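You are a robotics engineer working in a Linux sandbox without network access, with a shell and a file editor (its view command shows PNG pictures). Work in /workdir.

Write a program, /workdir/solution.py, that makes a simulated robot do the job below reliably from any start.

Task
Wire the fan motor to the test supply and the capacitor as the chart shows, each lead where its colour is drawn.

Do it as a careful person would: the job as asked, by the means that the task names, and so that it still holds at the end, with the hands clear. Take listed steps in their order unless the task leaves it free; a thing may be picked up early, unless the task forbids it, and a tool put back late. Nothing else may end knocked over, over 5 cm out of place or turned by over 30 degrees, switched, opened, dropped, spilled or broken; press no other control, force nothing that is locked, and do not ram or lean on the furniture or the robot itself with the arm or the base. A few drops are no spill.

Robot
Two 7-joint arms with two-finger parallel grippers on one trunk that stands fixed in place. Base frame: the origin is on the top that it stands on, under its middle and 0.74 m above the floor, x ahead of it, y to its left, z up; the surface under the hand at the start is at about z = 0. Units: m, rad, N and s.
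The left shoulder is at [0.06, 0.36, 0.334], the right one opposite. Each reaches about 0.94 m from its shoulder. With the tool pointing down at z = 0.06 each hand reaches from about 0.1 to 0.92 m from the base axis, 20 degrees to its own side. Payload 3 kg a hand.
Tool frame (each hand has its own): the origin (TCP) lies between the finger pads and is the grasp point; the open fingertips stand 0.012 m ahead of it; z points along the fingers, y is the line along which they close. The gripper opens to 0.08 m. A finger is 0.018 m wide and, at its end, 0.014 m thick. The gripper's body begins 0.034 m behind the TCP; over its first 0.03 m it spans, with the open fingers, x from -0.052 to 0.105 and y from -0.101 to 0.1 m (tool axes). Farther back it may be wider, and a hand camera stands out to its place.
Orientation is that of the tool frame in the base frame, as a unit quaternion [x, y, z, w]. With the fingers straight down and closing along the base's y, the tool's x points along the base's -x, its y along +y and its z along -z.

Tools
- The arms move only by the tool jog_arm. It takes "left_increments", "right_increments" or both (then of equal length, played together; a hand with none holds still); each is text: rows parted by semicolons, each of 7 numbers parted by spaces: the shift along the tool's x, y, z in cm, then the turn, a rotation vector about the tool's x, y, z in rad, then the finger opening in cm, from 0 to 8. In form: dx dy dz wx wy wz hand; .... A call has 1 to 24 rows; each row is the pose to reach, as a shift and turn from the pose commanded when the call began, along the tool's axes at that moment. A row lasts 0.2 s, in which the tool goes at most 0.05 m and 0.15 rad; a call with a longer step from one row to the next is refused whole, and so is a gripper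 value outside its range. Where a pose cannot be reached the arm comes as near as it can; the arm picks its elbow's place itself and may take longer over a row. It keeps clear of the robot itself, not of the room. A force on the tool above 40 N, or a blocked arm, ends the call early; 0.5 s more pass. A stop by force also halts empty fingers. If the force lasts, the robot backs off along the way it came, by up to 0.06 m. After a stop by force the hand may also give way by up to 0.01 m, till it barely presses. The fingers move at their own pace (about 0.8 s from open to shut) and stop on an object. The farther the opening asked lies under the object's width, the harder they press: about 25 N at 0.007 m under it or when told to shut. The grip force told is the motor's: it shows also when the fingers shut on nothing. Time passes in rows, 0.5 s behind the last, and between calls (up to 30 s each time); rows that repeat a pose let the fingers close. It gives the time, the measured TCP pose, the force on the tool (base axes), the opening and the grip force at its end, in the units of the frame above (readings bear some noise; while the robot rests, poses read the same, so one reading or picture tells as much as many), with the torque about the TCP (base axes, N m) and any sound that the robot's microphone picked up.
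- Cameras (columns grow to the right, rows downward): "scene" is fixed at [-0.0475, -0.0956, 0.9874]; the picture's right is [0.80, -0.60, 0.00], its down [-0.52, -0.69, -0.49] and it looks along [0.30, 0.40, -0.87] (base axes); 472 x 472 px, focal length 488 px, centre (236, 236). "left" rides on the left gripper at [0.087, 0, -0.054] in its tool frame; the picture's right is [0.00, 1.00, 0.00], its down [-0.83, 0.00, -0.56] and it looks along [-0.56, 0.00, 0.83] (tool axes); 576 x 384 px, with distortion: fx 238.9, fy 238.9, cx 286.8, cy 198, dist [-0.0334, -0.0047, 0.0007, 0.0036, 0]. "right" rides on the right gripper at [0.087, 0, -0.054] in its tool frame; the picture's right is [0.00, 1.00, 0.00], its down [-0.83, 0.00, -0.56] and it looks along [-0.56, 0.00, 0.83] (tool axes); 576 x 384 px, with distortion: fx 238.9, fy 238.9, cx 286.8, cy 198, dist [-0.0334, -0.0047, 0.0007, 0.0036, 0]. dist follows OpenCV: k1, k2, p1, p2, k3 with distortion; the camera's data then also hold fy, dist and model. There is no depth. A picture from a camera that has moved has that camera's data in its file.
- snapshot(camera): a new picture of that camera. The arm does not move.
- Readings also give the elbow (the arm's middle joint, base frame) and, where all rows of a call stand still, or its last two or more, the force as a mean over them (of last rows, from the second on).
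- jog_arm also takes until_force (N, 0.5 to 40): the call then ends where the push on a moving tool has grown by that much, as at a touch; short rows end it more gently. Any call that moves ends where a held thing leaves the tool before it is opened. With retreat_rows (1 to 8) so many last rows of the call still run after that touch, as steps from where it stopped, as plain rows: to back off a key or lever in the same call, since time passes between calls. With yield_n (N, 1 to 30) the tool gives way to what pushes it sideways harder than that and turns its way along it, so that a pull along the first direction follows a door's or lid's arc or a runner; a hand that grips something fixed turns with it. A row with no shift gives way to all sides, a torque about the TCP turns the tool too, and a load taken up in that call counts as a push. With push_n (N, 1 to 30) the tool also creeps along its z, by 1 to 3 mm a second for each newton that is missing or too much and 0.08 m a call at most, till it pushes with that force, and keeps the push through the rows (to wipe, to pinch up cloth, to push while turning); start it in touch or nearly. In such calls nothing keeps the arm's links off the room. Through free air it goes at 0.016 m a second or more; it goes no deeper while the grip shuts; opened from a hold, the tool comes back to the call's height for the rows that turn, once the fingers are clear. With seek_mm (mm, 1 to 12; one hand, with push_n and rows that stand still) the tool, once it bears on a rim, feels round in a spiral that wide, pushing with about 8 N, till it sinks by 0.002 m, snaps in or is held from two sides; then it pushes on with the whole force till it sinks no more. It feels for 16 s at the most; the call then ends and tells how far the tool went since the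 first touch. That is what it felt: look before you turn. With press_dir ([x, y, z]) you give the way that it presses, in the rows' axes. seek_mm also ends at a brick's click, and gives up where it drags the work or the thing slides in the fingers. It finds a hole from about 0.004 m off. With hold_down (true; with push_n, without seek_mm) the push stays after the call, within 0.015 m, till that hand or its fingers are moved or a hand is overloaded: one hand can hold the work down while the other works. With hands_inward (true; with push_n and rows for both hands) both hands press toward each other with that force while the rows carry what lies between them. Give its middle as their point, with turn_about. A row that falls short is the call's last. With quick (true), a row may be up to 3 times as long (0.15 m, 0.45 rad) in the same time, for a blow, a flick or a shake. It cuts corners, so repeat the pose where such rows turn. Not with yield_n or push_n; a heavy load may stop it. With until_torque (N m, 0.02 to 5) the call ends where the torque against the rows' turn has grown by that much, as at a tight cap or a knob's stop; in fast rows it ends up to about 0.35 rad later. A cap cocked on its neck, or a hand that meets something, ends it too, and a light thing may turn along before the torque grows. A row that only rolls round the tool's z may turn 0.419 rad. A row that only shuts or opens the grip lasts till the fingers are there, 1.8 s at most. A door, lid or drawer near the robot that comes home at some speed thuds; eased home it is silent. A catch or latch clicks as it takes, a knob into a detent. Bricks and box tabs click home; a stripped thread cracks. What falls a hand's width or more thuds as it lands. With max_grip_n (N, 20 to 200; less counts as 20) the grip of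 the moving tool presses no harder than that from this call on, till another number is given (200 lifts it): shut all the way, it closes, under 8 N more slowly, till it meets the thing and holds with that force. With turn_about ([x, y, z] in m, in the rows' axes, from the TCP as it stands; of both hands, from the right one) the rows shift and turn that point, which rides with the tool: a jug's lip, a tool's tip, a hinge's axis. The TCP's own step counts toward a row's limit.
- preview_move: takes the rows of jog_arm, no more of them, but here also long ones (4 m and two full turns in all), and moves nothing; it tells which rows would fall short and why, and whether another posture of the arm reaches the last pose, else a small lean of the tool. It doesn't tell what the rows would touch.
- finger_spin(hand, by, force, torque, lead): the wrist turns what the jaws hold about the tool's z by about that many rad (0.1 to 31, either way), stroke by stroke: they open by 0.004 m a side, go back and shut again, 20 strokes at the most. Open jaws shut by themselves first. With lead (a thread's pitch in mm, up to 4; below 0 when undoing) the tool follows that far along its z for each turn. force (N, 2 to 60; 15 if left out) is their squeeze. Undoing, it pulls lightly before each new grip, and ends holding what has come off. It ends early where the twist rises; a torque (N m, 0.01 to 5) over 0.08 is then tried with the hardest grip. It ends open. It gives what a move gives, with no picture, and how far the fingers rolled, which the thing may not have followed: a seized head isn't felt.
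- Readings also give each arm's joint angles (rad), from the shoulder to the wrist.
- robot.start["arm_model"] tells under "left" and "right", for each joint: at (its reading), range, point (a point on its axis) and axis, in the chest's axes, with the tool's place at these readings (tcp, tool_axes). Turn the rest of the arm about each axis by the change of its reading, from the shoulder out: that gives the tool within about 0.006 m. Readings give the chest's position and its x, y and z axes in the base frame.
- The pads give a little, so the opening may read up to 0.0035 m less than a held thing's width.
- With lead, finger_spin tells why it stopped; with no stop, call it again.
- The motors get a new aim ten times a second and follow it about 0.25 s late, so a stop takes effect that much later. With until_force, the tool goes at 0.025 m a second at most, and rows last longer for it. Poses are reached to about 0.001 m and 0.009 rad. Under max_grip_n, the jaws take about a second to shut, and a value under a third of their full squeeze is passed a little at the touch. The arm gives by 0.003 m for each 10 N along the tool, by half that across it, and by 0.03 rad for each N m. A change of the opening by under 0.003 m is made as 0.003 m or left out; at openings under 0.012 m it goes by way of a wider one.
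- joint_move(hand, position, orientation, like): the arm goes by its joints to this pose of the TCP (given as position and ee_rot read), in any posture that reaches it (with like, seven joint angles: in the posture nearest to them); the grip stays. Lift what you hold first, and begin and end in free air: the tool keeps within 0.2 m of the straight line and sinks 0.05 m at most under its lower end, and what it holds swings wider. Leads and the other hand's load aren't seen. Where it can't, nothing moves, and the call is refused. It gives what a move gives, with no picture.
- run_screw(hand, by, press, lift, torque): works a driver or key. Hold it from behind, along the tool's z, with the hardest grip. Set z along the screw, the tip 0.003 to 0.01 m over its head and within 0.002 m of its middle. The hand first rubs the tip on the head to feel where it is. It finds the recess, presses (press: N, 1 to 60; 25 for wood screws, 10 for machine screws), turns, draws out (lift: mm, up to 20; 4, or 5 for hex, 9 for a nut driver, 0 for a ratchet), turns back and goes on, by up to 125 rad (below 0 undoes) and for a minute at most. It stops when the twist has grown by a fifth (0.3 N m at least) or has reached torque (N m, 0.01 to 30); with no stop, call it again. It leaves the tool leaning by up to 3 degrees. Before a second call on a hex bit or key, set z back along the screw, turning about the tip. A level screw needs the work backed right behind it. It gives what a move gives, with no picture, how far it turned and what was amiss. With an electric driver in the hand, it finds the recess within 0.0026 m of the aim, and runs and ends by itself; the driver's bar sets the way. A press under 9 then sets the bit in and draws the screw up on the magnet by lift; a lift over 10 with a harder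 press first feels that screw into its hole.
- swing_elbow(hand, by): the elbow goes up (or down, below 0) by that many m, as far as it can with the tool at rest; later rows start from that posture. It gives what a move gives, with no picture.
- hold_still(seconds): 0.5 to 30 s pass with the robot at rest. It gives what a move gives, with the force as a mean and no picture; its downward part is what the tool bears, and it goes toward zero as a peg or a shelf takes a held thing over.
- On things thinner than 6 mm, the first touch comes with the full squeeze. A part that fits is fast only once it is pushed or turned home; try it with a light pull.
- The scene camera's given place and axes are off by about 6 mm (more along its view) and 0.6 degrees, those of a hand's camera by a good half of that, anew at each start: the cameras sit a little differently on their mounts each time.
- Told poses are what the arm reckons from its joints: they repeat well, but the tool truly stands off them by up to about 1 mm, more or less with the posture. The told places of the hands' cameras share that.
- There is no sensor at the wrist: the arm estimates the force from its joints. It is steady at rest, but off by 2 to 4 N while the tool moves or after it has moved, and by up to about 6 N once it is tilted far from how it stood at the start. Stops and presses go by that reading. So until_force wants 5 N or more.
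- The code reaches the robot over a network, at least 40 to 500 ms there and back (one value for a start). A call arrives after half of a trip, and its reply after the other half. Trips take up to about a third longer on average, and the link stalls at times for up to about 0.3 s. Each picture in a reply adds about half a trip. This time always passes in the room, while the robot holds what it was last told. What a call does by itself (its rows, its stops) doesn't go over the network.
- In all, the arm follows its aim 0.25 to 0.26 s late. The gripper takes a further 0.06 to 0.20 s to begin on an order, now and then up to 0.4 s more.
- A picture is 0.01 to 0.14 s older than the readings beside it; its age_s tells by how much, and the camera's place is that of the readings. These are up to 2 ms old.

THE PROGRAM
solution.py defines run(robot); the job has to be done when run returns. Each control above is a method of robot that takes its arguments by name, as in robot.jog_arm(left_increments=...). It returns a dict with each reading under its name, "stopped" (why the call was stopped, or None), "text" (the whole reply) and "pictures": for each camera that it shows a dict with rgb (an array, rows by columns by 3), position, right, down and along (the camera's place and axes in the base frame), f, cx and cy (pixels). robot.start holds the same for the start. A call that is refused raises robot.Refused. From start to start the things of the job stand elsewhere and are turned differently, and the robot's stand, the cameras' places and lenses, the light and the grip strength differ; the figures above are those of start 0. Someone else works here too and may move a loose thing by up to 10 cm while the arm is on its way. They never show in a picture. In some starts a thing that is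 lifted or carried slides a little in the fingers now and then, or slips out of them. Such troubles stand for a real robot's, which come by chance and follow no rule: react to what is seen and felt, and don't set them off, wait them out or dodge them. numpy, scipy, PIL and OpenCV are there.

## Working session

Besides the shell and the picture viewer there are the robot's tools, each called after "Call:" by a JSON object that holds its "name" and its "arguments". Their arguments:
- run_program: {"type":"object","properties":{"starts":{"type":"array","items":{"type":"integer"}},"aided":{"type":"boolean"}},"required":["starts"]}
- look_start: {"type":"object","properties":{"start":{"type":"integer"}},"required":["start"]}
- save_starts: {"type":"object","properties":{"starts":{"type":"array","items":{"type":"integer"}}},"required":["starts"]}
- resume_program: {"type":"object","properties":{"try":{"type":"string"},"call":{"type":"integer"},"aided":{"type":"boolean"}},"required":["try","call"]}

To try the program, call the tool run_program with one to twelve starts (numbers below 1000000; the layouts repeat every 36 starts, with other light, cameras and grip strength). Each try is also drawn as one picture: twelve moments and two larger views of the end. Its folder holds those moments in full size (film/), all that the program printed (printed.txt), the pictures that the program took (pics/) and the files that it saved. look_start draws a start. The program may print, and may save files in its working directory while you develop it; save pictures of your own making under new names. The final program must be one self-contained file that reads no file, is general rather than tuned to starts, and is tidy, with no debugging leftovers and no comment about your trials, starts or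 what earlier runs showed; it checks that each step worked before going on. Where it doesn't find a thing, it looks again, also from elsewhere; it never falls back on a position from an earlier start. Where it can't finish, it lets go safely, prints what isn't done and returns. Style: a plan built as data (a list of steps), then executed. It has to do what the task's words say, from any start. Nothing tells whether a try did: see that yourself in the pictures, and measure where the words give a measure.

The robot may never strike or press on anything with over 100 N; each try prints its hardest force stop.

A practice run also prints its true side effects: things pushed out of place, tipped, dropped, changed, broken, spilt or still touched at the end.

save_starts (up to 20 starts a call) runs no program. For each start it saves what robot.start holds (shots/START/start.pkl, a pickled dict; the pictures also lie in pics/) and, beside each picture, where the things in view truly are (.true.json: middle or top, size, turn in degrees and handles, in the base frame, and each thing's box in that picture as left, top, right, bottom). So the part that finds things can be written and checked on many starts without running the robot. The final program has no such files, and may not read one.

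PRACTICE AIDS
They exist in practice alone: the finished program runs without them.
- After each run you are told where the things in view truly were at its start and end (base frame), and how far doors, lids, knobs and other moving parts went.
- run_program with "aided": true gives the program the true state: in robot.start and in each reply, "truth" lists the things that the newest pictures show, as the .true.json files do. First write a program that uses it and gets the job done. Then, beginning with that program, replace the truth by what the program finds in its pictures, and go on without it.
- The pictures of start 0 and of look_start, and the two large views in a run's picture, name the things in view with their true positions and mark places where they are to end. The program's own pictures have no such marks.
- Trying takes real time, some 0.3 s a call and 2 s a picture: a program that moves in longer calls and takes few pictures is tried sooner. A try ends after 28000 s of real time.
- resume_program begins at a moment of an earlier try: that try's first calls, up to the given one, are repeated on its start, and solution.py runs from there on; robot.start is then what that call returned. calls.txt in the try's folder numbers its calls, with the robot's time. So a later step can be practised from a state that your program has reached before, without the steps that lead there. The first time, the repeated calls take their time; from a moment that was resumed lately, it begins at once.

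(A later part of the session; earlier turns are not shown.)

```bash
cd /workdir; cat src/vision.py src/leads.py src/panels.py
```

```text
# ---------------------------------------------------------------- pictures

class View:
    """A hand camera's picture; mount corrects the camera's told place and axes."""

    def __init__(self, picture, mount=np.zeros(6)):
        self.rgb = np.asarray(picture["rgb"], np.float32)
        self.told_axes = Rotation.from_matrix(np.array([picture[k] for k in ("right", "down", "along")]).T).as_matrix()
        self.told_position = np.array(picture["position"], float)
        self.focal = np.array([picture["f"], picture.get("fy", picture["f"])])
        self.centre = np.array([picture["cx"], picture["cy"]]) - 0.5
        self.lens = np.array(picture.get("dist", np.zeros(5)), float)
        self.correct(mount)

    def correct(self, mount):
        self.position = self.told_position + self.told_axes @ mount[:3]
        self.axes = self.told_axes @ Rotation.from_rotvec(mount[3:]).as_matrix()

    def bend(self, xy):
        k1, k2, p1, p2, k3 = self.lens
        x, y = xy[..., 0], xy[..., 1]
        r2 = np.minimum(x * x + y * y, 3.0)
        k = 1 + r2 * (k1 + r2 * (k2 + r2 * k3))
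        return np.stack([x * k + 2 * p1 * x * y + p2 * (r2 + 2 * x * x),
                         y * k + 2 * p2 * x * y + p1 * (r2 + 2 * y * y)], -1)

    def project(self, points):
        local = (points - self.position) @ self.axes
        return self.bend(local[..., :2] / np.maximum(local[..., 2:], 1e-4)) * self.focal + self.centre

    def rays(self, pixels):
        bent = (np.asarray(pixels, float) - self.centre) / self.focal
        xy = bent.copy()
        for _ in range(10):
            xy += bent - self.bend(xy)
        return np.concatenate([xy, np.ones_like(xy[..., :1])], -1) @ self.axes.T

    def on_plane(self, pixels, point, normal):
        rays = self.rays(pixels)
        return self.position + rays * ((point - self.position) @ normal / (rays @ normal))[..., None]

    def sample(self, image, points, outside=np.nan):
        """The image's values where the points show in it."""
        pixels = np.clip(self.project(points), -10, 5000).astype(np.float32)
        flat = pixels.reshape(-1, 2)
        flat = np.resize(flat, (len(flat) // 1000 + 1, 1000, 2))
        values = cv2.remap(image, flat, None, cv2.INTER_LINEAR, borderValue=(outside,) * 3)
        count = pixels.size // 2
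        return values.reshape((-1,) + image.shape[2:])[:count].reshape(pixels.shape[:-1] + image.shape[2:])


# ---------------------------------------------------------------- sockets

RING = 0.0097
SOCKET_HEIGHT = 0.042


def circle(radius, count, normal=EX):
    angle = np.arange(count) * 2 * PI / count
    return radius * (np.cos(angle)[:, None] * np.cross(EZ, normal) + np.sin(angle)[:, None] * EZ)


def whiteness(view):
    return np.log(view.rgb[..., 0] + view.rgb[..., 1] + 12)


def fit_ring(view, guess, normal=EX, reach=0.003):
    """The middle and radius of a socket's pale ring in the plane through the guess, and how much of it shows."""
    image = whiteness(view)
    spokes = circle(1.0, 48, normal)
    middle, radius = guess.copy(), RING
    for span in (reach, 0.0015):
        radii = radius + np.arange(-span - 0.001, span + 0.001, 0.0001)
        values = np.nan_to_num(view.sample(image, middle + spokes[:, None] * radii[:, None]), nan=9.0)
        slope = -ndimage.gaussian_filter1d(np.exp(values), 4, axis=1, order=1)[:, 10:-10]
        peak = slope.argmax(1) + 10
        rows = np.arange(len(spokes))
        clear = (values[rows, peak - 10] - values[rows, peak + 9] > 0.25) & (values.max(1) < 8)
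        if clear.sum() < 12:
            return None
        design, found = np.c_[spokes[clear] @ np.cross(EZ, normal), spokes[clear, 2], np.ones(clear.sum())], radii[peak][clear]
        weight = np.ones(len(found))
        for scale in (0.001, 0.0007, 0.0005, 0.0003, 0.0003, 0.0003):
            fit = np.linalg.lstsq(design * weight[:, None], found * weight, rcond=None)[0]
            weight = 1 / (1 + ((design @ fit - found) / scale) ** 2)
        middle, radius = middle + fit[0] * np.cross(EZ, normal) + fit[1] * EZ, fit[2]
    return middle, radius, (np.abs(design @ fit - found) < 0.0005).sum() / len(spokes)


def find_rings(view, low, high):
    """Pale rings with a dark hole on upright faces that look toward the robot, between two corners."""
    image = whiteness(view)
    x, y = np.meshgrid(np.arange(low[0], high[0], 0.001), np.arange(low[1], high[1], 0.001), indexing="ij")
    spots = np.stack([x, y, np.full_like(x, SOCKET_HEIGHT)], -1)
    pale = np.sort(view.sample(image, spots[:, :, None] + circle(0.65 * RING, 12)), -1)[..., 1]
    around = np.sort(view.sample(image, spots[:, :, None] + circle(1.3 * RING, 12)), -1)[..., -3]
    score = np.nan_to_num(np.minimum(pale - around, 1.5 * (pale - view.sample(image, spots))))
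    score[-unit(view.position - spots)[..., 0] < 0.3] = 0
    rings = []
    for spot in spots[(score == ndimage.maximum_filter(score, 15)) & (score > 0.2)]:
        ring = fit_ring(view, spot)
        if ring and ring[2] > 0.6 and abs(ring[1] / RING - 1) < 0.2 and all(norm(ring[0] - r[0]) > 0.01 for r in rings):
            rings.append(ring)
    return rings


# ---------------------------------------------------------------- leads

COLOURS = ("red", "black", "yellow", "blue")
PIN, BODY, BOOT, HALF, CABLE = 0.018, 0.028, 0.014, 0.0065, 0.003
BENCH = np.array([[-0.1, -0.16], [0.62, 1.0]])

# The outline of a plug's body, pin along x: points (x, y), their outward normals and their weights.
OUTLINE = np.array([(-x, s * HALF, 0, s, 1) for x in np.linspace(0.003, BODY - 0.003, 6) for s in (-1, 1)]
                   + [(0, y, 1, 0, 1.5) for y in (-0.004, 0, 0.004)]
                   + [(-BODY, y, -1, 0, 1) for y in (-0.006, 0.006)])


def ramp(value, low, high):
    return np.clip((value - low) / (high - low), 0, 1)


def on_bench(points):
    return ((points[..., :2] > BENCH[0]) & (points[..., :2] < BENCH[1])).all(-1)


def tints(view):
    """Log brightness, redness and blueness of each pixel."""
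    rgb = cv2.GaussianBlur(view.rgb, (0, 0), 0.6) + 4
    return np.log(np.stack([rgb.sum(-1), rgb[..., 0] / rgb[..., 1], rgb[..., 2] / rgb[..., 1]], -1))


def colour_maps(view):
    """How much each pixel looks like each lead, judged against the bench's wood; "light" is its brightness."""
    tint = tints(view)
    pixels = np.stack(np.meshgrid(np.arange(0, tint.shape[1], 6), np.arange(0, tint.shape[0], 6)), -1)
    sparse = tint[::6, ::6]
    wood = (on_bench(view.on_plane(pixels, np.zeros(3), EZ)) & (view.rays(pixels)[..., 2] < -0.3)
            & (np.abs(sparse[..., 1] - sparse[..., 2] - 0.55) < 0.3))
    light, red, blue = np.moveaxis(tint - np.median(sparse[wood] if wood.any() else sparse[0], 0), -1, 0)
    cold = blue - red
    maps = {"red": ramp(red + np.minimum(blue, 0), 0.2, 0.7),
            "yellow": ramp((-blue - np.maximum(red, 0)) + 0.8 * ramp(light, 0.3, 0.7) * ramp(-blue - red, -0.05, 0.15), 0.25, 0.9),
            "blue": ramp(cold, 0.6, 1.2),
            "black": ramp(cold, 0.08, 0.36) * ramp(cold, 0.95, 0.7) * ramp(light, 0.6, 0.2),
            "light": light}
    return {name: image.astype(np.float32) for name, image in maps.items()}


def place(spots, points):
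    """Points given in a plug's frame, for plugs that lie at spots (x, y, yaw)."""
    cos, sin = np.cos(spots[..., 2:]), np.sin(spots[..., 2:])
    x, y = spots[..., :1] + cos * points[:, 0] - sin * points[:, 1], spots[..., 1:2] + sin * points[:, 0] + cos * points[:, 1]
    return np.stack([x, y, np.full_like(x, HALF)], -1)


def outline_match(view, image, spots, blur):
    """For plugs at the spots: how well a colour ends at each point of their outlines."""
    edge = place(spots, OUTLINE)
    normal = place(spots, OUTLINE[:, :2] + OUTLINE[:, 2:4]) - edge
    edge[..., 2] -= HALF * np.sign(np.einsum("...i,...i", normal, view.position - edge))
    return sum(view.sample(image, edge - normal * d, 0.0) - view.sample(image, edge + normal * d, 1.0)
               for d in (blur, 2 * blur)) / 2


def pin_match(view, light, image, spots):
    """How much a bright pin, not a coloured cable, stands out before plugs at the spots."""
    points = place(spots, grid((0.006, 0.009, 0.012, 0.015), (-0.0045, -0.0012, 0, 0.0012, 0.0045)))
    bright, coloured = (view.sample(values, points, 0.0).reshape(spots.shape[:-1] + (4, 5)) for values in (light, image))
    shine = np.tanh(2 * (bright[..., 1:4].mean(-1) - (bright[..., 0] + bright[..., 4]) / 2).clip(0))
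    return (shine - 1.5 * ramp(coloured.mean(-1), 0.25, 0.55)).mean(-1)


def fit_plug(view, maps, colour, middle, yaws=np.arange(48) * PI / 24, reach=0.002):
    """The spot of the plug whose body lies about the middle, and how sure that is."""
    blur = max(0.001, 0.9 * norm(view.position - np.r_[middle, 0]) / view.focal[0])
    boot = np.array([(-BODY - 0.004, 0), (-BODY - 0.008, 0), (-BODY - 0.012, 0)])

    def matches(spots, blur):
        return (outline_match(view, maps[colour], spots, blur), pin_match(view, maps["light"], maps[colour], spots),
                view.sample(maps[colour], place(spots, boot), 0.0).mean(-1))

    def best(spots, blur):
        outline, pin, tail = matches(spots, blur)
        return spots[(np.average(outline, 1, OUTLINE[:, 4]) + 0.3 * pin + 0.3 * tail).argmax()]

    x, y, yaw = grid(np.arange(-0.009, 0.01, 0.003) + BODY / 2, np.arange(-reach, reach + 0.001, 0.002), yaws).T
    spot = best(np.c_[middle + x[:, None] * np.c_[np.cos(yaw), np.sin(yaw)] + y[:, None] * np.c_[-np.sin(yaw), np.cos(yaw)], yaw],
                max(blur, 0.0015))
    for size in (1, 0.5, 0.5, 0.25, 0.12):
        spot = best(spot + grid(*[np.arange(-2, 3)] * 3) * [0.0012, 0.0012, 0.06] * size, blur)
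    outline, pin, tail = matches(spot, blur)
    sides = min(outline[OUTLINE[:, 3] == side].mean() for side in (-1, 1))
    return spot, 0.5 * sides + 0.25 * (outline[OUTLINE[:, 2] == 1].mean() + pin + tail) - 0.1


def find_plugs(view, maps, colour, hidden, least=0.5):
    """The spots (x, y, yaw) of the plugs of a colour that lie on the bench, surest first."""
    x, y = np.meshgrid(np.arange(*BENCH[:, 0], 0.002), np.arange(*BENCH[:, 1], 0.002), indexing="ij")
    points = np.stack([x, y, np.full_like(x, HALF)], -1)
    image = (view.sample(maps[colour], points, 0.0) * (unit(view.position - points)[..., 2] > 0.58)).astype(np.float32)
    thick = cv2.GaussianBlur(image, (0, 0), 2) - 0.7 * cv2.GaussianBlur(image, (0, 0), 7)
    peaks = np.argwhere((thick == ndimage.maximum_filter(thick, 9)) & (thick > 0.15))
    peaks = sorted(peaks[~hidden(points[peaks[:, 0], peaks[:, 1]])], key=lambda peak: -thick[tuple(peak)])
    plugs = []
    for spot, sure in sorted((fit_plug(view, maps, colour, points[i, j, :2]) for i, j in peaks[:12]), key=lambda fit: -fit[1]):
        if sure > least and all(norm(middle_of(spot) - middle_of(known)) > 0.012 for known, _ in plugs):
            plugs.append((spot, sure))
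    return plugs


def middle_of(spot):
    return place(spot, np.array([(-BODY / 2, 0)]))[0]


def cable_match(view, image, spots):
    """How well a cable shows at the spots (x, y, yaw), running along their yaw."""
    points = place(spots, grid((-0.004, 0, 0.004), (-0.006, 0, 0.006))) - (HALF - CABLE) * EZ
    values = view.sample(image, points, 0.0).reshape(spots.shape[:-1] + (3, 3))
    return (values[..., 1] - (values[..., 0] + values[..., 2]) / 2).mean(-1)


def trace_cable(view, image, spot):
    """Spots a centimetre apart along the cable that leaves a plug's boot, as far as it shows; they point to the plug."""
    trails = np.r_[place(spot, np.array([(-BODY - BOOT, 0)]))[0, :2], spot[2]][None, None]
    scores, bends = np.zeros((1, 1)), np.linspace(-0.45, 0.45, 13)
    for _ in range(28):
        last = np.repeat(trails[:, -1], len(bends), 0)
        bend = np.tile(bends, len(trails))
        way = last[:, 2] + bend / 2
        steps = last + np.c_[-0.01 * np.cos(way), -0.01 * np.sin(way), bend]
        total = np.repeat(scores[:, -1], len(bends)) + cable_match(view, image, steps) - 0.09 - 0.6 * bend ** 2
        order = np.argsort(-total)
        kept = order[np.sort(np.unique(np.round(steps[order] / [0.0012, 0.0012, 0.1]), axis=0, return_index=True)[1])[:60]]
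        trails = np.concatenate([trails[kept // len(bends)], steps[kept, None]], 1)
        scores = np.c_[scores[kept // len(bends)], total[kept]]
    best, end = np.unravel_index(scores.argmax(), scores.shape)
    return trails[best, 1:end + 1]


def fit_cable(view, image, spot):
    """The spot on a cable that is nearest to the given one, and how sure that is."""
    side, bend = grid(np.arange(-0.02, 0.021, 0.001), np.arange(-0.5, 0.51, 0.05)).T
    spots = spot + np.c_[-side * np.sin(spot[2]), side * np.cos(spot[2]), bend]
    along = np.c_[np.cos(spots[:, 2]), np.sin(spots[:, 2]), 0 * side]
    match = np.mean([cable_match(view, image, spots + along * step) for step in (-0.012, 0, 0.012)], 0)
    best = (match - 8 * np.abs(side) - 0.1 * np.abs(bend)).argmax()
    return spots[best], 1.5 * match[best]


# ---------------------------------------------------------------- the three panels

# The sockets from left to right, as the chart draws them too: name, panel and offset from the panel's middle.
SUPPLY, MOTOR, CAPACITOR = range(3)
SOCKETS = (("LIVE", SUPPLY, 0.02), ("NEUTRAL", SUPPLY, -0.02),
           ("COMMON", MOTOR, 0.06), ("MAIN", MOTOR, 0.02), ("LINK", MOTOR, -0.02), ("START", MOTOR, -0.06),
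           ("FEED", CAPACITOR, 0.02), ("OUT", CAPACITOR, -0.02))
NAMES, PANEL, ALONG = (np.array(column) for column in zip(*SOCKETS))
PANEL_OF = {name: panel for name, panel, _ in SOCKETS}
PANEL_GAPS = np.array([0.155, 0.0, -0.265])
PAD_CORNER = np.array([0.009, 0.0087, -0.0058])


def socket_places(panels):
    """The mouths of the sockets, from the (x, y) of the panels' faces."""
    return np.c_[panels[PANEL, 0], panels[PANEL, 1] + ALONG, np.full(len(PANEL), SOCKET_HEIGHT)]


def match_panels(rings):
    """Rough places of the panels that explain most rings, and how many sockets were seen."""
    pattern = socket_places(np.c_[np.zeros(3), PANEL_GAPS])[:, :2]
    shifts = (rings[:, None, :2] - pattern).reshape(-1, 2)
    near = norm(shifts[:, None, None] + pattern[:, None] - rings[:, :2]) < 0.015
    best = (near.any(2).sum(1) + 0.01 * near.sum((1, 2))).argmax()
    sockets, seen = np.nonzero(near[best])
    return (rings[seen, :2] - pattern[sockets]).mean(0) + np.c_[np.zeros(3), PANEL_GAPS], len(set(sockets))


def sight_sockets(view, panels):
    """The sockets whose rings show clearly near their expected places, as (number, pixel)."""
    sightings = []
    for number, mouth in enumerate(socket_places(panels)):
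        if unit(mouth - view.position)[0] > 0.3 and norm(mouth - view.position) < 0.45:
            ring = fit_ring(view, mouth, reach=0.004)
            ring = ring and fit_ring(view, ring[0])
            if ring and ring[2] > 0.75 and abs(ring[1] / RING - 1) < 0.15:
                sightings.append((number, view.project(ring[0])))
    return sightings


def sight_pads(view, position, axes, opening):
    """The corners where the dark pads meet the white fingers, as (point, pixel)."""
    image, sightings = whiteness(view), []
    for side in (-1, 1):
        corner = (PAD_CORNER + EY * opening / 2) * [1, side, 1]
        edges = np.r_[np.linspace(0.002, 0.015, 8)[:, None] * EZ, np.linspace(0.002, 0.012, 8)[:, None] * -EX]
        spot, across = corner, EY * side * 0.0007
        for step in (0.0005, 0.0001):
            spots = spot + grid(np.arange(-26, 27), np.arange(-26, 27), [0]) * step
            points = spots[:, None] + edges
            rise = (view.sample(image, position + (points + across) @ axes.T, 0.0)
                    - view.sample(image, position + (points - across) @ axes.T, 9.0))
            score = np.sqrt(np.maximum(rise, 0)).reshape(-1, 2, 8).mean(2).prod(1)
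            spot = spots[score.argmax()]
        if score.max() > 0.3:
            sightings.append((position + axes @ corner, view.project(position + axes @ spot)))
    return sightings


def adjust(sightings, panels):
    """The panels' places and the cameras' mounts that best explain sightings (hand, view, socket or point, pixel)."""
    def misses(values):
        mounts, places = dict(zip(HANDS, values[:12].reshape(2, 6))), values[12:].reshape(3, 2)
        mouths, out = socket_places(places), []
        for hand, view, seen, pixel in sightings:
            view.correct(mounts[hand])
            point = seen if np.ndim(seen) else mouths[seen]
            out.append((view.project(point) - pixel) / (0.1 + 0.06 / norm(point - view.position)))
        return np.concatenate(out + [values[:12] / np.tile([0.0035] * 3 + [0.006] * 3, 2),
                                     (places - panels).ravel() / 0.03])

    values = least_squares(misses, np.r_[np.zeros(12), panels.ravel()], loss="soft_l1", x_scale=0.003).x
    return values[12:].reshape(3, 2), dict(zip(HANDS, values[:12].reshape(2, 6)))


def easel_frame(panels):
    """The middle of the chart's lower edge, and its axes: x up the sheet, y to the left."""
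    return np.r_[panels[MOTOR] + [0.151, -0.05], 0.14], turn(1, -np.radians(68))


def furniture(panels):
    """The fixed things round the panels, as obstacles."""
    supply, motor, capacitor = np.c_[panels, np.zeros(3)]
    return [Box((0, -0.055, 0), (0.078, 0.055, 0.126), supply), Box((0, -0.055, 0), (0.14, 0.055, 0.004), supply),
            Box((0, -0.085, 0), (0.028, 0.085, 0.086), motor), Box((0, -0.085, 0), (0.14, 0.085, 0.004), motor),
            Box((0.04, -0.025, 0.04), (0.13, 0.064, 0.13), motor, round_about=1),
            Box((0.05, -0.025, 0), (0.12, 0.064, 0.06), motor), Box((0.08, -0.08, 0.08), (0.09, 0, 0.09), motor),
            Box((0, -0.049, 0), (0.028, 0.049, 0.086), capacitor), Box((0, -0.049, 0), (0.14, 0.049, 0.004), capacitor),
            Box((0.026, -0.026, 0), (0.078, 0.026, 0.135), capacitor, round_about=2),
            Box((0, -0.22, -0.02), (0.3, 0.22, 0), *easel_frame(panels)),
            Box((0.18, -0.225, 0), (0.33, -0.195, 0.15), motor), Box((0.18, 0.115, 0), (0.33, 0.145, 0.15), motor),
            Box((-2, 0.53, 0), (2, 1, 2), motor), Box((-0.09, -1.3, 0), (0.6, -0.62, 0.15), motor),
            Box((0.14, -1.3, 0), (0.6, -0.59, 0.27), motor)]


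def read_chart(view, panels):
    """The colour that the chart draws at each socket, or None if its row of dots is not all seen."""
    origin, axes = easel_frame(panels)
    up, left = np.meshgrid(np.arange(0.01, 0.28, 0.001), np.arange(0.21, -0.21, -0.001), indexing="ij")
    tint = view.sample(tints(view), origin + np.stack([up, left, 0 * up], -1) @ axes.T)
    light, red, blue = np.moveaxis(np.nan_to_num(tint - np.nanmedian(tint, (0, 1))), -1, 0)
    inks = {"red": red > 0.55, "yellow": (blue < -0.55) & (red < 0.45), "blue": blue - red > 0.6,
            "black": (light < -0.65) & (np.abs(red) < 0.25) & (np.abs(blue) < 0.25)}
    dots = []
    for colour, ink in inks.items():
        depth = ndimage.distance_transform_edt(ink)
        labels, count = ndimage.label(depth > 4.5)
        dots += [(*ndimage.center_of_mass(labels == i), colour) for i in range(1, count + 1) if depth[labels == i].max() < 11]
    for level, _, _ in dots:
        row = [colour for height, _, colour in sorted(dots, key=lambda dot: dot[1]) if abs(height - level) < 7]
        if sorted(row) == sorted(COLOURS * 2):
            return dict(zip(NAMES, row))
    return None
```

```bash
cd /workdir; cat src/bench.py; cat src/task.py
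```

```text
# ---------------------------------------------------------------- looking round

CAMERA = np.array([0.087, 0, -0.054])
CAMERA_DROP = np.radians(56)  # how far the camera looks down when the fingers point straight down
# Where the panels and the chart may stand, until they are found.
PANEL_AREA = [Box((0.2, 0.12, 0), (0.45, 0.76, 0.135)),
              Box((0, 0.17, -0.07), (0.3, 0.71, 0), (0.36, 0, 0.14), turn(1, -np.radians(68))),
              Box((-2, 0.98, 0), (2, 2, 2)), Box((0.15, -0.9, 0), (0.9, -0.08, 0.15)), Box((0.35, -0.9, 0), (0.9, -0.05, 0.27))]
# Places from which to look for the sockets, and where to aim.
SOCKET_VIEWS = (((0.05, 0.68, 0.18), (0.25, 0.58, 0.04)), ((0.06, 0.6, 0.15), (0.25, 0.53, 0.04)),
                ((0.11, 0.13, 0.2), (0.25, 0.25, 0.04)), ((0.08, 0.16, 0.16), (0.25, 0.27, 0.04)),
                ((0.02, 0.72, 0.14), (0.25, 0.64, 0.04)), ((0.1, 0.08, 0.15), (0.25, 0.22, 0.04)),
                ((0.03, 0.57, 0.2), (0.25, 0.5, 0.04)))
SPOTS = grid(np.arange(-0.08, 0.6, 0.025), np.arange(-0.14, 1.0, 0.025), [HALF])
TETHER = 0.31  # how far apart the boots of a lead's plugs may be taken

# A loose plug: its spot (x, y, yaw), spots along its cable, and how often a lead had been taken when it was seen.
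Plug = namedtuple("Plug", "colour spot cable seen")


def camera_pose(eye, yaw, drop, roll=0.0):
    """The tool's pose that puts its camera at the eye, looking along yaw and down by drop."""
    axes = turn(2, yaw) @ turn(1, drop) @ turn(0, roll) @ turn(1, -CAMERA_DROP) @ DOWN
    return eye - axes @ CAMERA, axes


def poses_to_see(eye, target):
    """Tool poses that show the target from about the eye, the truest first."""
    outward = np.sign(eye[1] - 0.36)
    poses = []
    for shift in ((0, 0, 0), (0, 0, 0.02), (0, 0.02 * outward, 0), (0, 0.03 * outward, 0.03), (-0.03, 0.03 * outward, 0.05)):
        place_of_eye = np.add(eye, shift)
        x, y, z = unit(target - place_of_eye)
        poses += [camera_pose(place_of_eye, np.arctan2(y, x), np.arcsin(-z) + tip, roll)
                  for tip in (0, 0.2, -0.2) for roll in (0, 0.3, -0.3)]
    return poses


def in_sight(pose, points):
    """How well a hand's camera shows points on the bench, from 0 to 1, if nothing stands between."""
    eye = pose[0] + pose[1] @ CAMERA
    ahead, side, up = ((points - eye) @ pose[1] @ DOWN @ turn(1, CAMERA_DROP)).T
    framed = (np.abs(side) < 1.05 * ahead) & (up > -0.68 * ahead) & (up < 0.25 * ahead)
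    return framed * ramp(norm(points - eye), 0.5, 0.2) * ramp(unit(eye - points)[:, 2], 0.55, 0.9)


def lying(spot):
    """The frame of a plug on the bench: at the front of its body, x along the pin."""
    return np.r_[spot[:2], HALF], turn(2, spot[2])


class Bench:
    """What is known of the bench, and the ways to find out more."""

    def __init__(self, body):
        self.body = body
        self.mounts = {hand: np.zeros(6) for hand in HANDS}
        self.views = [(hand, View(body.state["pictures"][hand])) for hand in HANDS]
        self.sightings = []
        self.panels = None
        self.chart = None
        self.loose = []
        self.taken = 0
        self.moved = {}
        self.seated = set()
        self.outlooks = []
        body.furniture = PANEL_AREA

    def mouth(self, socket):
        return socket_places(self.panels)[list(NAMES).index(socket)]

    def partner(self, socket):
        """The socket at the other end of the same lead."""
        return next(name for name in NAMES if name != socket and self.chart[name] == self.chart[socket])

    def anchor(self, colour):
        """The boot of the plug of this colour that is already seated, if there is one."""
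        return next((self.mouth(s) - (BODY + BOOT) * EX for s in self.seated if self.chart[s] == colour), None)

    def plugs(self, colour):
        return [plug for plug in self.loose if plug.colour == colour]

    def due(self, colour):
        """How many plugs of a colour must still lie loose."""
        return 2 - sum(self.chart[socket] == colour for socket in self.seated)

    def leads_the_way(self, plug):
        """Whether this is the plug for the motor: the one from which its lead curled to the left before it was moved."""
        mates = [mate.spot for mate in self.plugs(plug.colour) if mate is not plug]
        if plug.colour not in self.moved:
            return (np.reshape(mates or plug.cable, (-1, 3)) - plug.spot).sum(0) @ heading(plug.spot[2] + PI / 2) > 0
        spot, leading = self.moved[plug.colour]
        return leading == (norm((plug.spot - spot)[:2]) < min([norm((mate - spot)[:2]) for mate in mates] or [0.08]))

    def set_clutter(self, target=None):
        """Counts all plugs but the target as obstacles."""
        self.body.clutter = (
            [Box((-BODY - BOOT - 0.01, -0.008, -0.012), (0, 0.008, 0.008), self.mouth(socket)) for socket in self.seated]
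            + [Box((-BODY - BOOT / 2, -HALF, -HALF), (0, HALF, HALF), *lying(plug.spot)) for plug in self.loose if plug is not target])

    def picture(self, hand):
        return View(self.body.robot.snapshot(camera=hand)["pictures"][hand], self.mounts[hand])

    def look(self, hand, poses):
        """A picture from the first of the poses that the hand can get to, or None."""
        body = self.body
        body.park(other(hand))
        own, room = body.tool_clearance(poses, body.width(hand))
        choices = (body.postures(hand, poses[i]) for i in np.flatnonzero((own > 0.014) & (room > 0.012))[:40])
        for q in islice(filter(len, choices), 4):
            try:
                body.go(hand, q[(body.effort(hand, q) + body.strain(hand, q)).argmin()])
                return self.picture(hand)
            except Trouble as why:
                print(why)
        return None

    def survey(self):
        """Finds the sockets, and with their help how the cameras sit on the hands."""
        body, rings, pads = self.body, np.zeros((0, 3)), []
        for hand in HANDS:
            body.grip(hand, 0.03)
        body.park("right")
        pads += self.pads("right", self.picture("right"))
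        for count, (eye, target) in enumerate(SOCKET_VIEWS, 1):
            view = self.look("left", poses_to_see(eye, target))
            if view is None:
                continue
            self.views.append(("left", view))
            pads += self.pads("left", view)
            rings = np.vstack([rings] + [ring[0] for ring in find_rings(view, (0.15, 0.08), (0.36, 0.8))])
            if count < 4 or len(rings) < 4:
                continue
            panels = match_panels(rings)[0]
            for _ in range(3):
                sockets = [(hand, view, *seen) for hand, view in self.views[2:] for seen in sight_sockets(view, panels)]
                panels, mounts = adjust(sockets + pads, panels)
            if np.bincount([PANEL[seen[2]] for seen in sockets], minlength=3).min() >= 3:
                self.panels, self.mounts, body.furniture = panels, mounts, furniture(panels)
                for hand, view in self.views:
                    view.correct(mounts[hand])
                return
        raise Trouble("the sockets were not found")

    def pads(self, hand, view):
        return [(hand, view, *seen) for seen in sight_pads(view, *self.body.pose(hand), self.body.width(hand))]

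    def read_chart(self):
        origin, axes = easel_frame(self.panels)
        dots = origin + 0.18 * axes[:, 0]
        for shift in ((-0.24, 0, 0.08), (-0.2, -0.05, 0.14), (-0.2, 0.05, 0.14), (-0.26, -0.08, 0.0)):
            view = self.look("left", poses_to_see(dots + shift, dots + 0.04 * EZ))
            self.chart = view and read_chart(view, self.panels)
            if self.chart:
                return
        raise Trouble("the chart could not be read")

    def hidden(self, hand, view, points):
        """Which points lie behind furniture, seated plugs or the robot."""
        body = self.body
        balls = np.vstack([body.arms[hand].balls(body.joints(hand), body.width(hand))[0], body.resting[other(hand)]])
        radii = np.tile(RADII + 0.003 * FINGER, 2)
        keep = norm(balls - view.position) > radii + 0.025
        offsets, rays = balls[keep] - view.position, unit(points - view.position)
        along = np.clip(rays @ offsets.T, 0, norm(points - view.position)[:, None])
        behind = (norm(offsets - along[..., None] * rays[:, None]) < radii[keep]).any(1)
        seated = [Box((-BODY - BOOT, -HALF, -HALF), (0, HALF, HALF), self.mouth(socket)) for socket in self.seated]
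        return behind | np.any([box.hides(view.position, points) for box in body.furniture + POLE_BASE + [POLE] + seated], 0)

    def note(self, hand, view, least=0.6):
        """Takes note of the loose plugs in a picture; tells how well it shows each spot of the bench."""
        def hidden(points):
            return self.hidden(hand, view, points) | (norm(points - view.position) > 0.5)

        def shown(points):
            return in_sight(self.body.pose(hand), points) * ~hidden(points)

        maps, loose = colour_maps(view), []
        for colour in filter(self.due, COLOURS):
            known = self.plugs(colour)
            for spot, _ in find_plugs(view, maps, colour, hidden, least)[:self.due(colour)]:
                cable = trace_cable(view, maps[colour], spot)
                for same in [plug for plug in known if norm(middle_of(plug.spot) - middle_of(spot)) < 0.02]:
                    known = [plug for plug in known if plug is not same]
                    if same.seen == self.taken and len(same.cable) > len(cable) + 2:
                        cable = same.cable
                loose.append(Plug(colour, spot, cable, self.taken))
            known = [plug for plug in known if shown(middle_of(plug.spot)[None])[0] < 0.2]
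            loose += known[:self.due(colour) - sum(plug.colour == colour for plug in loose)]
        self.loose = loose
        self.set_clutter()
        return shown(SPOTS)

    def list_outlooks(self):
        """Poses from which the left hand can look down on the bench, with what each of them shows."""
        foot = self.body.arms["left"].shoulder * [1, 1, 0]
        screens = self.body.furniture + POLE_BASE + [POLE, Box((-0.07, -0.07, 0), (0.07, 0.07, 0.4), foot)]
        for eye in grid(np.arange(0.02, 0.5, 0.09), np.arange(0, 0.95, 0.09), (0.2, 0.3)):
            clear = ~np.any([box.hides(eye, SPOTS) for box in screens], 0)
            poses = [camera_pose(eye, yaw, drop) for yaw in np.arange(8) * PI / 4 for drop in (1.15, 1.55)]
            own, room = self.body.tool_clearance(poses, 0.03)
            self.outlooks += [(pose, in_sight(pose, SPOTS) * clear) for pose, free in zip(poses, (own > 0.03) & (room > 0.02)) if free]

    def search(self, colour):
        """The loose plugs of a colour as they lie now. Looks where they most likely are, from a new place each time."""
        def fresh():
            return [plug for plug in self.plugs(colour) if plug.seen == self.taken]

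        if not self.outlooks:
            self.list_outlooks()
        anchor = self.anchor(colour)
        ends = [self.mouth(socket) * [1, 1.5, 1] - 0.22 * EY for socket in NAMES[PANEL != MOTOR] if self.chart[socket] == colour]
        hints = np.array([plug.spot[:2] for plug in self.plugs(colour)] + [end[:2] for end in ends])
        weight = 0.03 + np.exp(-gaps(SPOTS[:, :2], hints) ** 2 / 0.02).sum(1)
        if anchor is not None:
            weight *= norm(SPOTS - anchor) < TETHER + 0.1
        outlooks = self.outlooks
        for count in range(10):
            if len(fresh()) >= (self.due(colour) if count < 2 else 1):
                break
            outlooks = sorted(outlooks, key=lambda outlook: -outlook[1] @ weight)
            view = self.look("left", [pose for pose, _ in outlooks])
            if view is None:
                break
            outlooks = [outlook for outlook in outlooks if norm(outlook[0][0] + outlook[0][1] @ CAMERA - view.position) > 0.04]
            weight = weight * (1 - 0.9 * ramp(self.note("left", view, 0.6 if count < 3 else 0.48), 0, 0.4))
        if not fresh():
            raise Trouble(f"no loose {colour} plug was found")
        return fresh()


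# ---------------------------------------------------------------- the job

Step = namedtuple("Step", "action socket")
TRIES = 10


class Job:
    def __init__(self, robot):
        self.body = Body(robot)
        self.bench = Bench(self.body)
        self.planner = Planner(self.body, self.bench)
        self.held, self.leading = None, False
        self.offset = np.zeros(3)

    def aim(self, way):
        """Looks at what is to be taken from close by; gives the pose that takes it."""
        bench, hold, (colour, spot, _, _) = self.bench, way.hold, way.plug
        view = bench.picture(way.hand)
        bench.note(way.hand, view)
        if hold.site:
            expected = np.r_[place(spot, np.array([hold.site]))[0, :2], spot[2] + hold.site[2]]
            found, sure = fit_cable(view, colour_maps(view)[colour], expected)
        else:
            expected = spot
            found, sure = fit_plug(view, colour_maps(view), colour, middle_of(spot)[:2], spot[2] + np.arange(-3, 4) * 0.12, 0.014)
            bench.set_clutter(min(bench.plugs(colour), key=lambda seen: norm(seen.spot[:2] - found[:2]), default=None))
        print("DBG aim", ((found - expected) * [1000, 1000, 57]).round(1), round(sure, 2))
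        if sure < 0.45:
            bench.loose = [plug for plug in bench.loose if plug is not way.plug]
            raise Trouble(f"the {colour} lead is not where it was")
        (position, axes), spin = way.poses[1], turn(2, found[2] - expected[2])
        return lying(found)[0] + spin @ (position - lying(expected)[0]), spin @ axes

    def take(self, route):
        """Takes a plug or its cable off the bench."""
        body, bench, way = self.body, self.bench, route.take
        hand, colour = way.hand, way.plug.colour
        bench.set_clutter()
        body.go(hand, route.path[0])
        body.grip(hand, way.opening)
        pose = self.aim(way)
        above = shifted(pose, 0.35 * (way.poses[0][0] - way.poses[1][0]))
        own, room = body.tool_clearance([above, pose], way.opening)
        if min(own.min(), room.min()) < -0.002:
            raise Trouble(f"there is no room to take the {colour} lead")
        bench.taken += 1
        if body.glide(hand, above):
            body.glide(hand, pose, step=0.005, until_force=12)
        self.offset = (body.pose(hand)[0] - pose[0]) @ pose[1]
        if norm(self.offset) > 0.0045:
            print("DBG down", (self.offset * 1000).round(1), body.state[hand + "_ft_force"], body.state["stopped"])
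            body.glide(hand, way.poses[0], until_force=30)
            raise Trouble(f"the fingers did not get down to the {colour} lead")
        body.grip(hand, 0)
        self.held = route
        DEBUG(self, "grip")
        self.check_grip()

    def holding(self):
        way = self.held.take
        width = self.body.width(way.hand)
        return 0.001 < width < 0.007 if way.hold.site else 0.0105 < width < 0.0145

    def check_grip(self):
        if not self.holding():
            print("DBG width", self.body.width(self.held.take.hand))
            raise Trouble(f"the fingers do not hold the {self.held.take.plug.colour} lead")

    def carry(self, path):
        self.body.sweep(self.held.take.hand, path, 18)
        self.check_grip()

    def release(self, away):
        hand = self.held.take.hand
        self.body.grip(hand, AJAR)
        self.held = None
        self.body.glide(hand, away, until_force=25)

    def lay(self, way):
        """Lays what is held on the bench, and looks how it came to lie."""
        bench, plug = self.bench, self.held.take.plug
        if self.body.glide(way.hand, between(*way.poses, 0.7)):
            self.body.glide(way.hand, between(*way.poses, 0.98), step=0.005, until_force=10)
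        bench.moved[plug.colour] = way.plug.spot, self.leading
        bench.loose = [known for known in bench.loose if known is not plug] + [way.plug]
        self.release(way.poses[0])
        bench.note(way.hand, bench.picture(way.hand))

    def push_in(self, socket, way):
        """Feels for the socket's hole with a light push, then pushes the plug home."""
        body, hand = self.body, way.hand
        gate, before, home = (shifted(pose, pose[1] @ self.offset) for pose in way.poses)
        if not (body.glide(hand, before, step=0.005, until_force=12) or body.glide(hand, before, until_force=12)):
            print("DBG before", ((body.pose(hand)[0] - before[0]) * 1000).round(1), body.state["text"][-300:])
            body.glide(hand, gate, until_force=25)
            raise Trouble(f"the hand did not get before {socket}")
        DEBUG(self, "before")
        heard = body.jog(hand, [body.pose(hand)] * 3, push_n=12, seek_mm=4, press_dir=(EX @ body.pose(hand)[1]).tolist())["text"]
        print("DBG seek", socket, ((body.pose(hand)[0] - home[0]) * 1000).round(1), "snap" in heard, body.state[hand + "_ft_force"], (body.state["stopped"] or "")[28:70])
        body.glide(hand, shifted(body.pose(hand), ((home[0] - body.pose(hand)[0])[0] + 0.011) * EX), step=0.002, until_force=28)
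        heard += body.state["text"]
        print("DBG push", socket, ((body.pose(hand)[0] - home[0]) * 1000).round(1), "snap" in heard, body.state[hand + "_ft_force"], (body.state["stopped"] or "")[28:70])
        if "snap" not in heard:
            body.glide(hand, before, gate, step=0.005, until_force=35)
            raise Trouble(f"the plug did not snap into {socket}")
        self.bench.seated.add(socket)
        body.glide(hand, shifted(body.pose(hand), -0.002 * EX))
        self.release(shifted(body.pose(hand), gate[0] - before[0] - 0.008 * EX))

    def let_go(self):
        """Lays what the hand still holds back where it came from, or else on what is under it."""
        body, (way, _, path, _) = self.body, self.held
        try:
            self.check_grip()
            passed = norm(body.arms[way.hand].pose(path)[0] - body.pose(way.hand)[0]).argmin()
            self.carry(path[max(passed, 1):0:-1])
            self.lay(way)
        except Trouble:
            pose = body.pose(way.hand)
            if self.holding():
                body.glide(way.hand, shifted(pose, (0.02 - pose[0][2]) * EZ), step=0.005, until_force=10)
            self.release(shifted(pose, max(0.075 - pose[0][2], 0) * EZ))

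    def move(self, route, socket=None):
        """Takes a plug along a route; a pose at which that goes wrong is shunned from then on."""
        bench, plug = self.bench, route.take.plug
        at_stake, self.leading = route.take, bench.leads_the_way(plug)
        try:
            self.take(route)
            at_stake = route.put
            if route.put.via:
                bench.loose = [known for known in bench.loose if known.colour != plug.colour]
            self.carry(route.path[1:])
            if route.put.plug:
                self.lay(route.put)
            else:
                self.push_in(socket, route.put)
        except Trouble:
            self.planner.failures.append(at_stake.poses[-1])
            if self.held:
                self.let_go()
            raise

    def loose_plugs(self, socket):
        """The plugs that may go into a socket, the one that should first."""
        return sorted(self.bench.search(self.bench.chart[socket]), key=self.bench.leads_the_way, reverse=True)

    def put_aside(self, socket):
        """Gets this socket's lead off the strip before the panels, where another lead is to be laid out first."""
        plugs = self.loose_plugs(socket)
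        face = self.bench.panels[MOTOR, 0]
        if all(plug.spot[0] > face - 0.02 and (plug.cable[:, 0] > face - 0.08).all() for plug in plugs):
            return True
        routes = (self.planner.route_aside(plug, PANEL_OF[self.bench.partner(socket)]) for plug in plugs)
        route = next(filter(None, routes), None)
        if route:
            self.move(route)
        return True

    def plug_in(self, socket):
        """Seats a plug of the charted colour; one that lies awkwardly is first moved into the open."""
        bench, planner = self.bench, self.planner
        plugs, puts = self.loose_plugs(socket), planner.ways_to_socket(socket)
        if not puts:
            raise Trouble(f"no hand can get at {socket}")
        fit = bench.due(plugs[0].colour) == 1 or bench.leads_the_way(plugs[0]) or len(planner.failures) > 3
        route = planner.route_to_socket(plugs[0], puts) if fit else None
        route = route or next(filter(None, (planner.route_to_stage(plug, puts) for plug in plugs)), None)
        if not route:
            bench.taken += 1
            raise Trouble(f"there is no way to take the {plugs[0].colour} lead to {socket}")
        self.move(route, socket)
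        return socket in bench.seated

    def work_off(self, step):
        self.planner.failures = []
        for _ in range(TRIES):
            try:
                if step.action(self, step.socket):
                    return
            except Trouble as why:
                print(why)


def make_plan(bench):
    """Lead by lead, the motor's end first; of two leads on one side the later one is put aside before."""
    plan = []
    for first, second in (("LINK", "START"), ("COMMON", "MAIN")):
        plan.append(Step(Job.put_aside, second))
        plan += [Step(Job.plug_in, end) for socket in (first, second) for end in (socket, bench.partner(socket))]
    return plan


def run(robot):
    job = Job(robot)
    try:
        job.bench.survey()
        job.bench.read_chart()
        DEBUG(job, "survey")
        for step in make_plan(job.bench):
            job.work_off(step)
        for hand in HANDS:
            job.body.park(hand)
    except (Trouble, Stuck) as why:
        print(why)
    DEBUG(job, "end")
```

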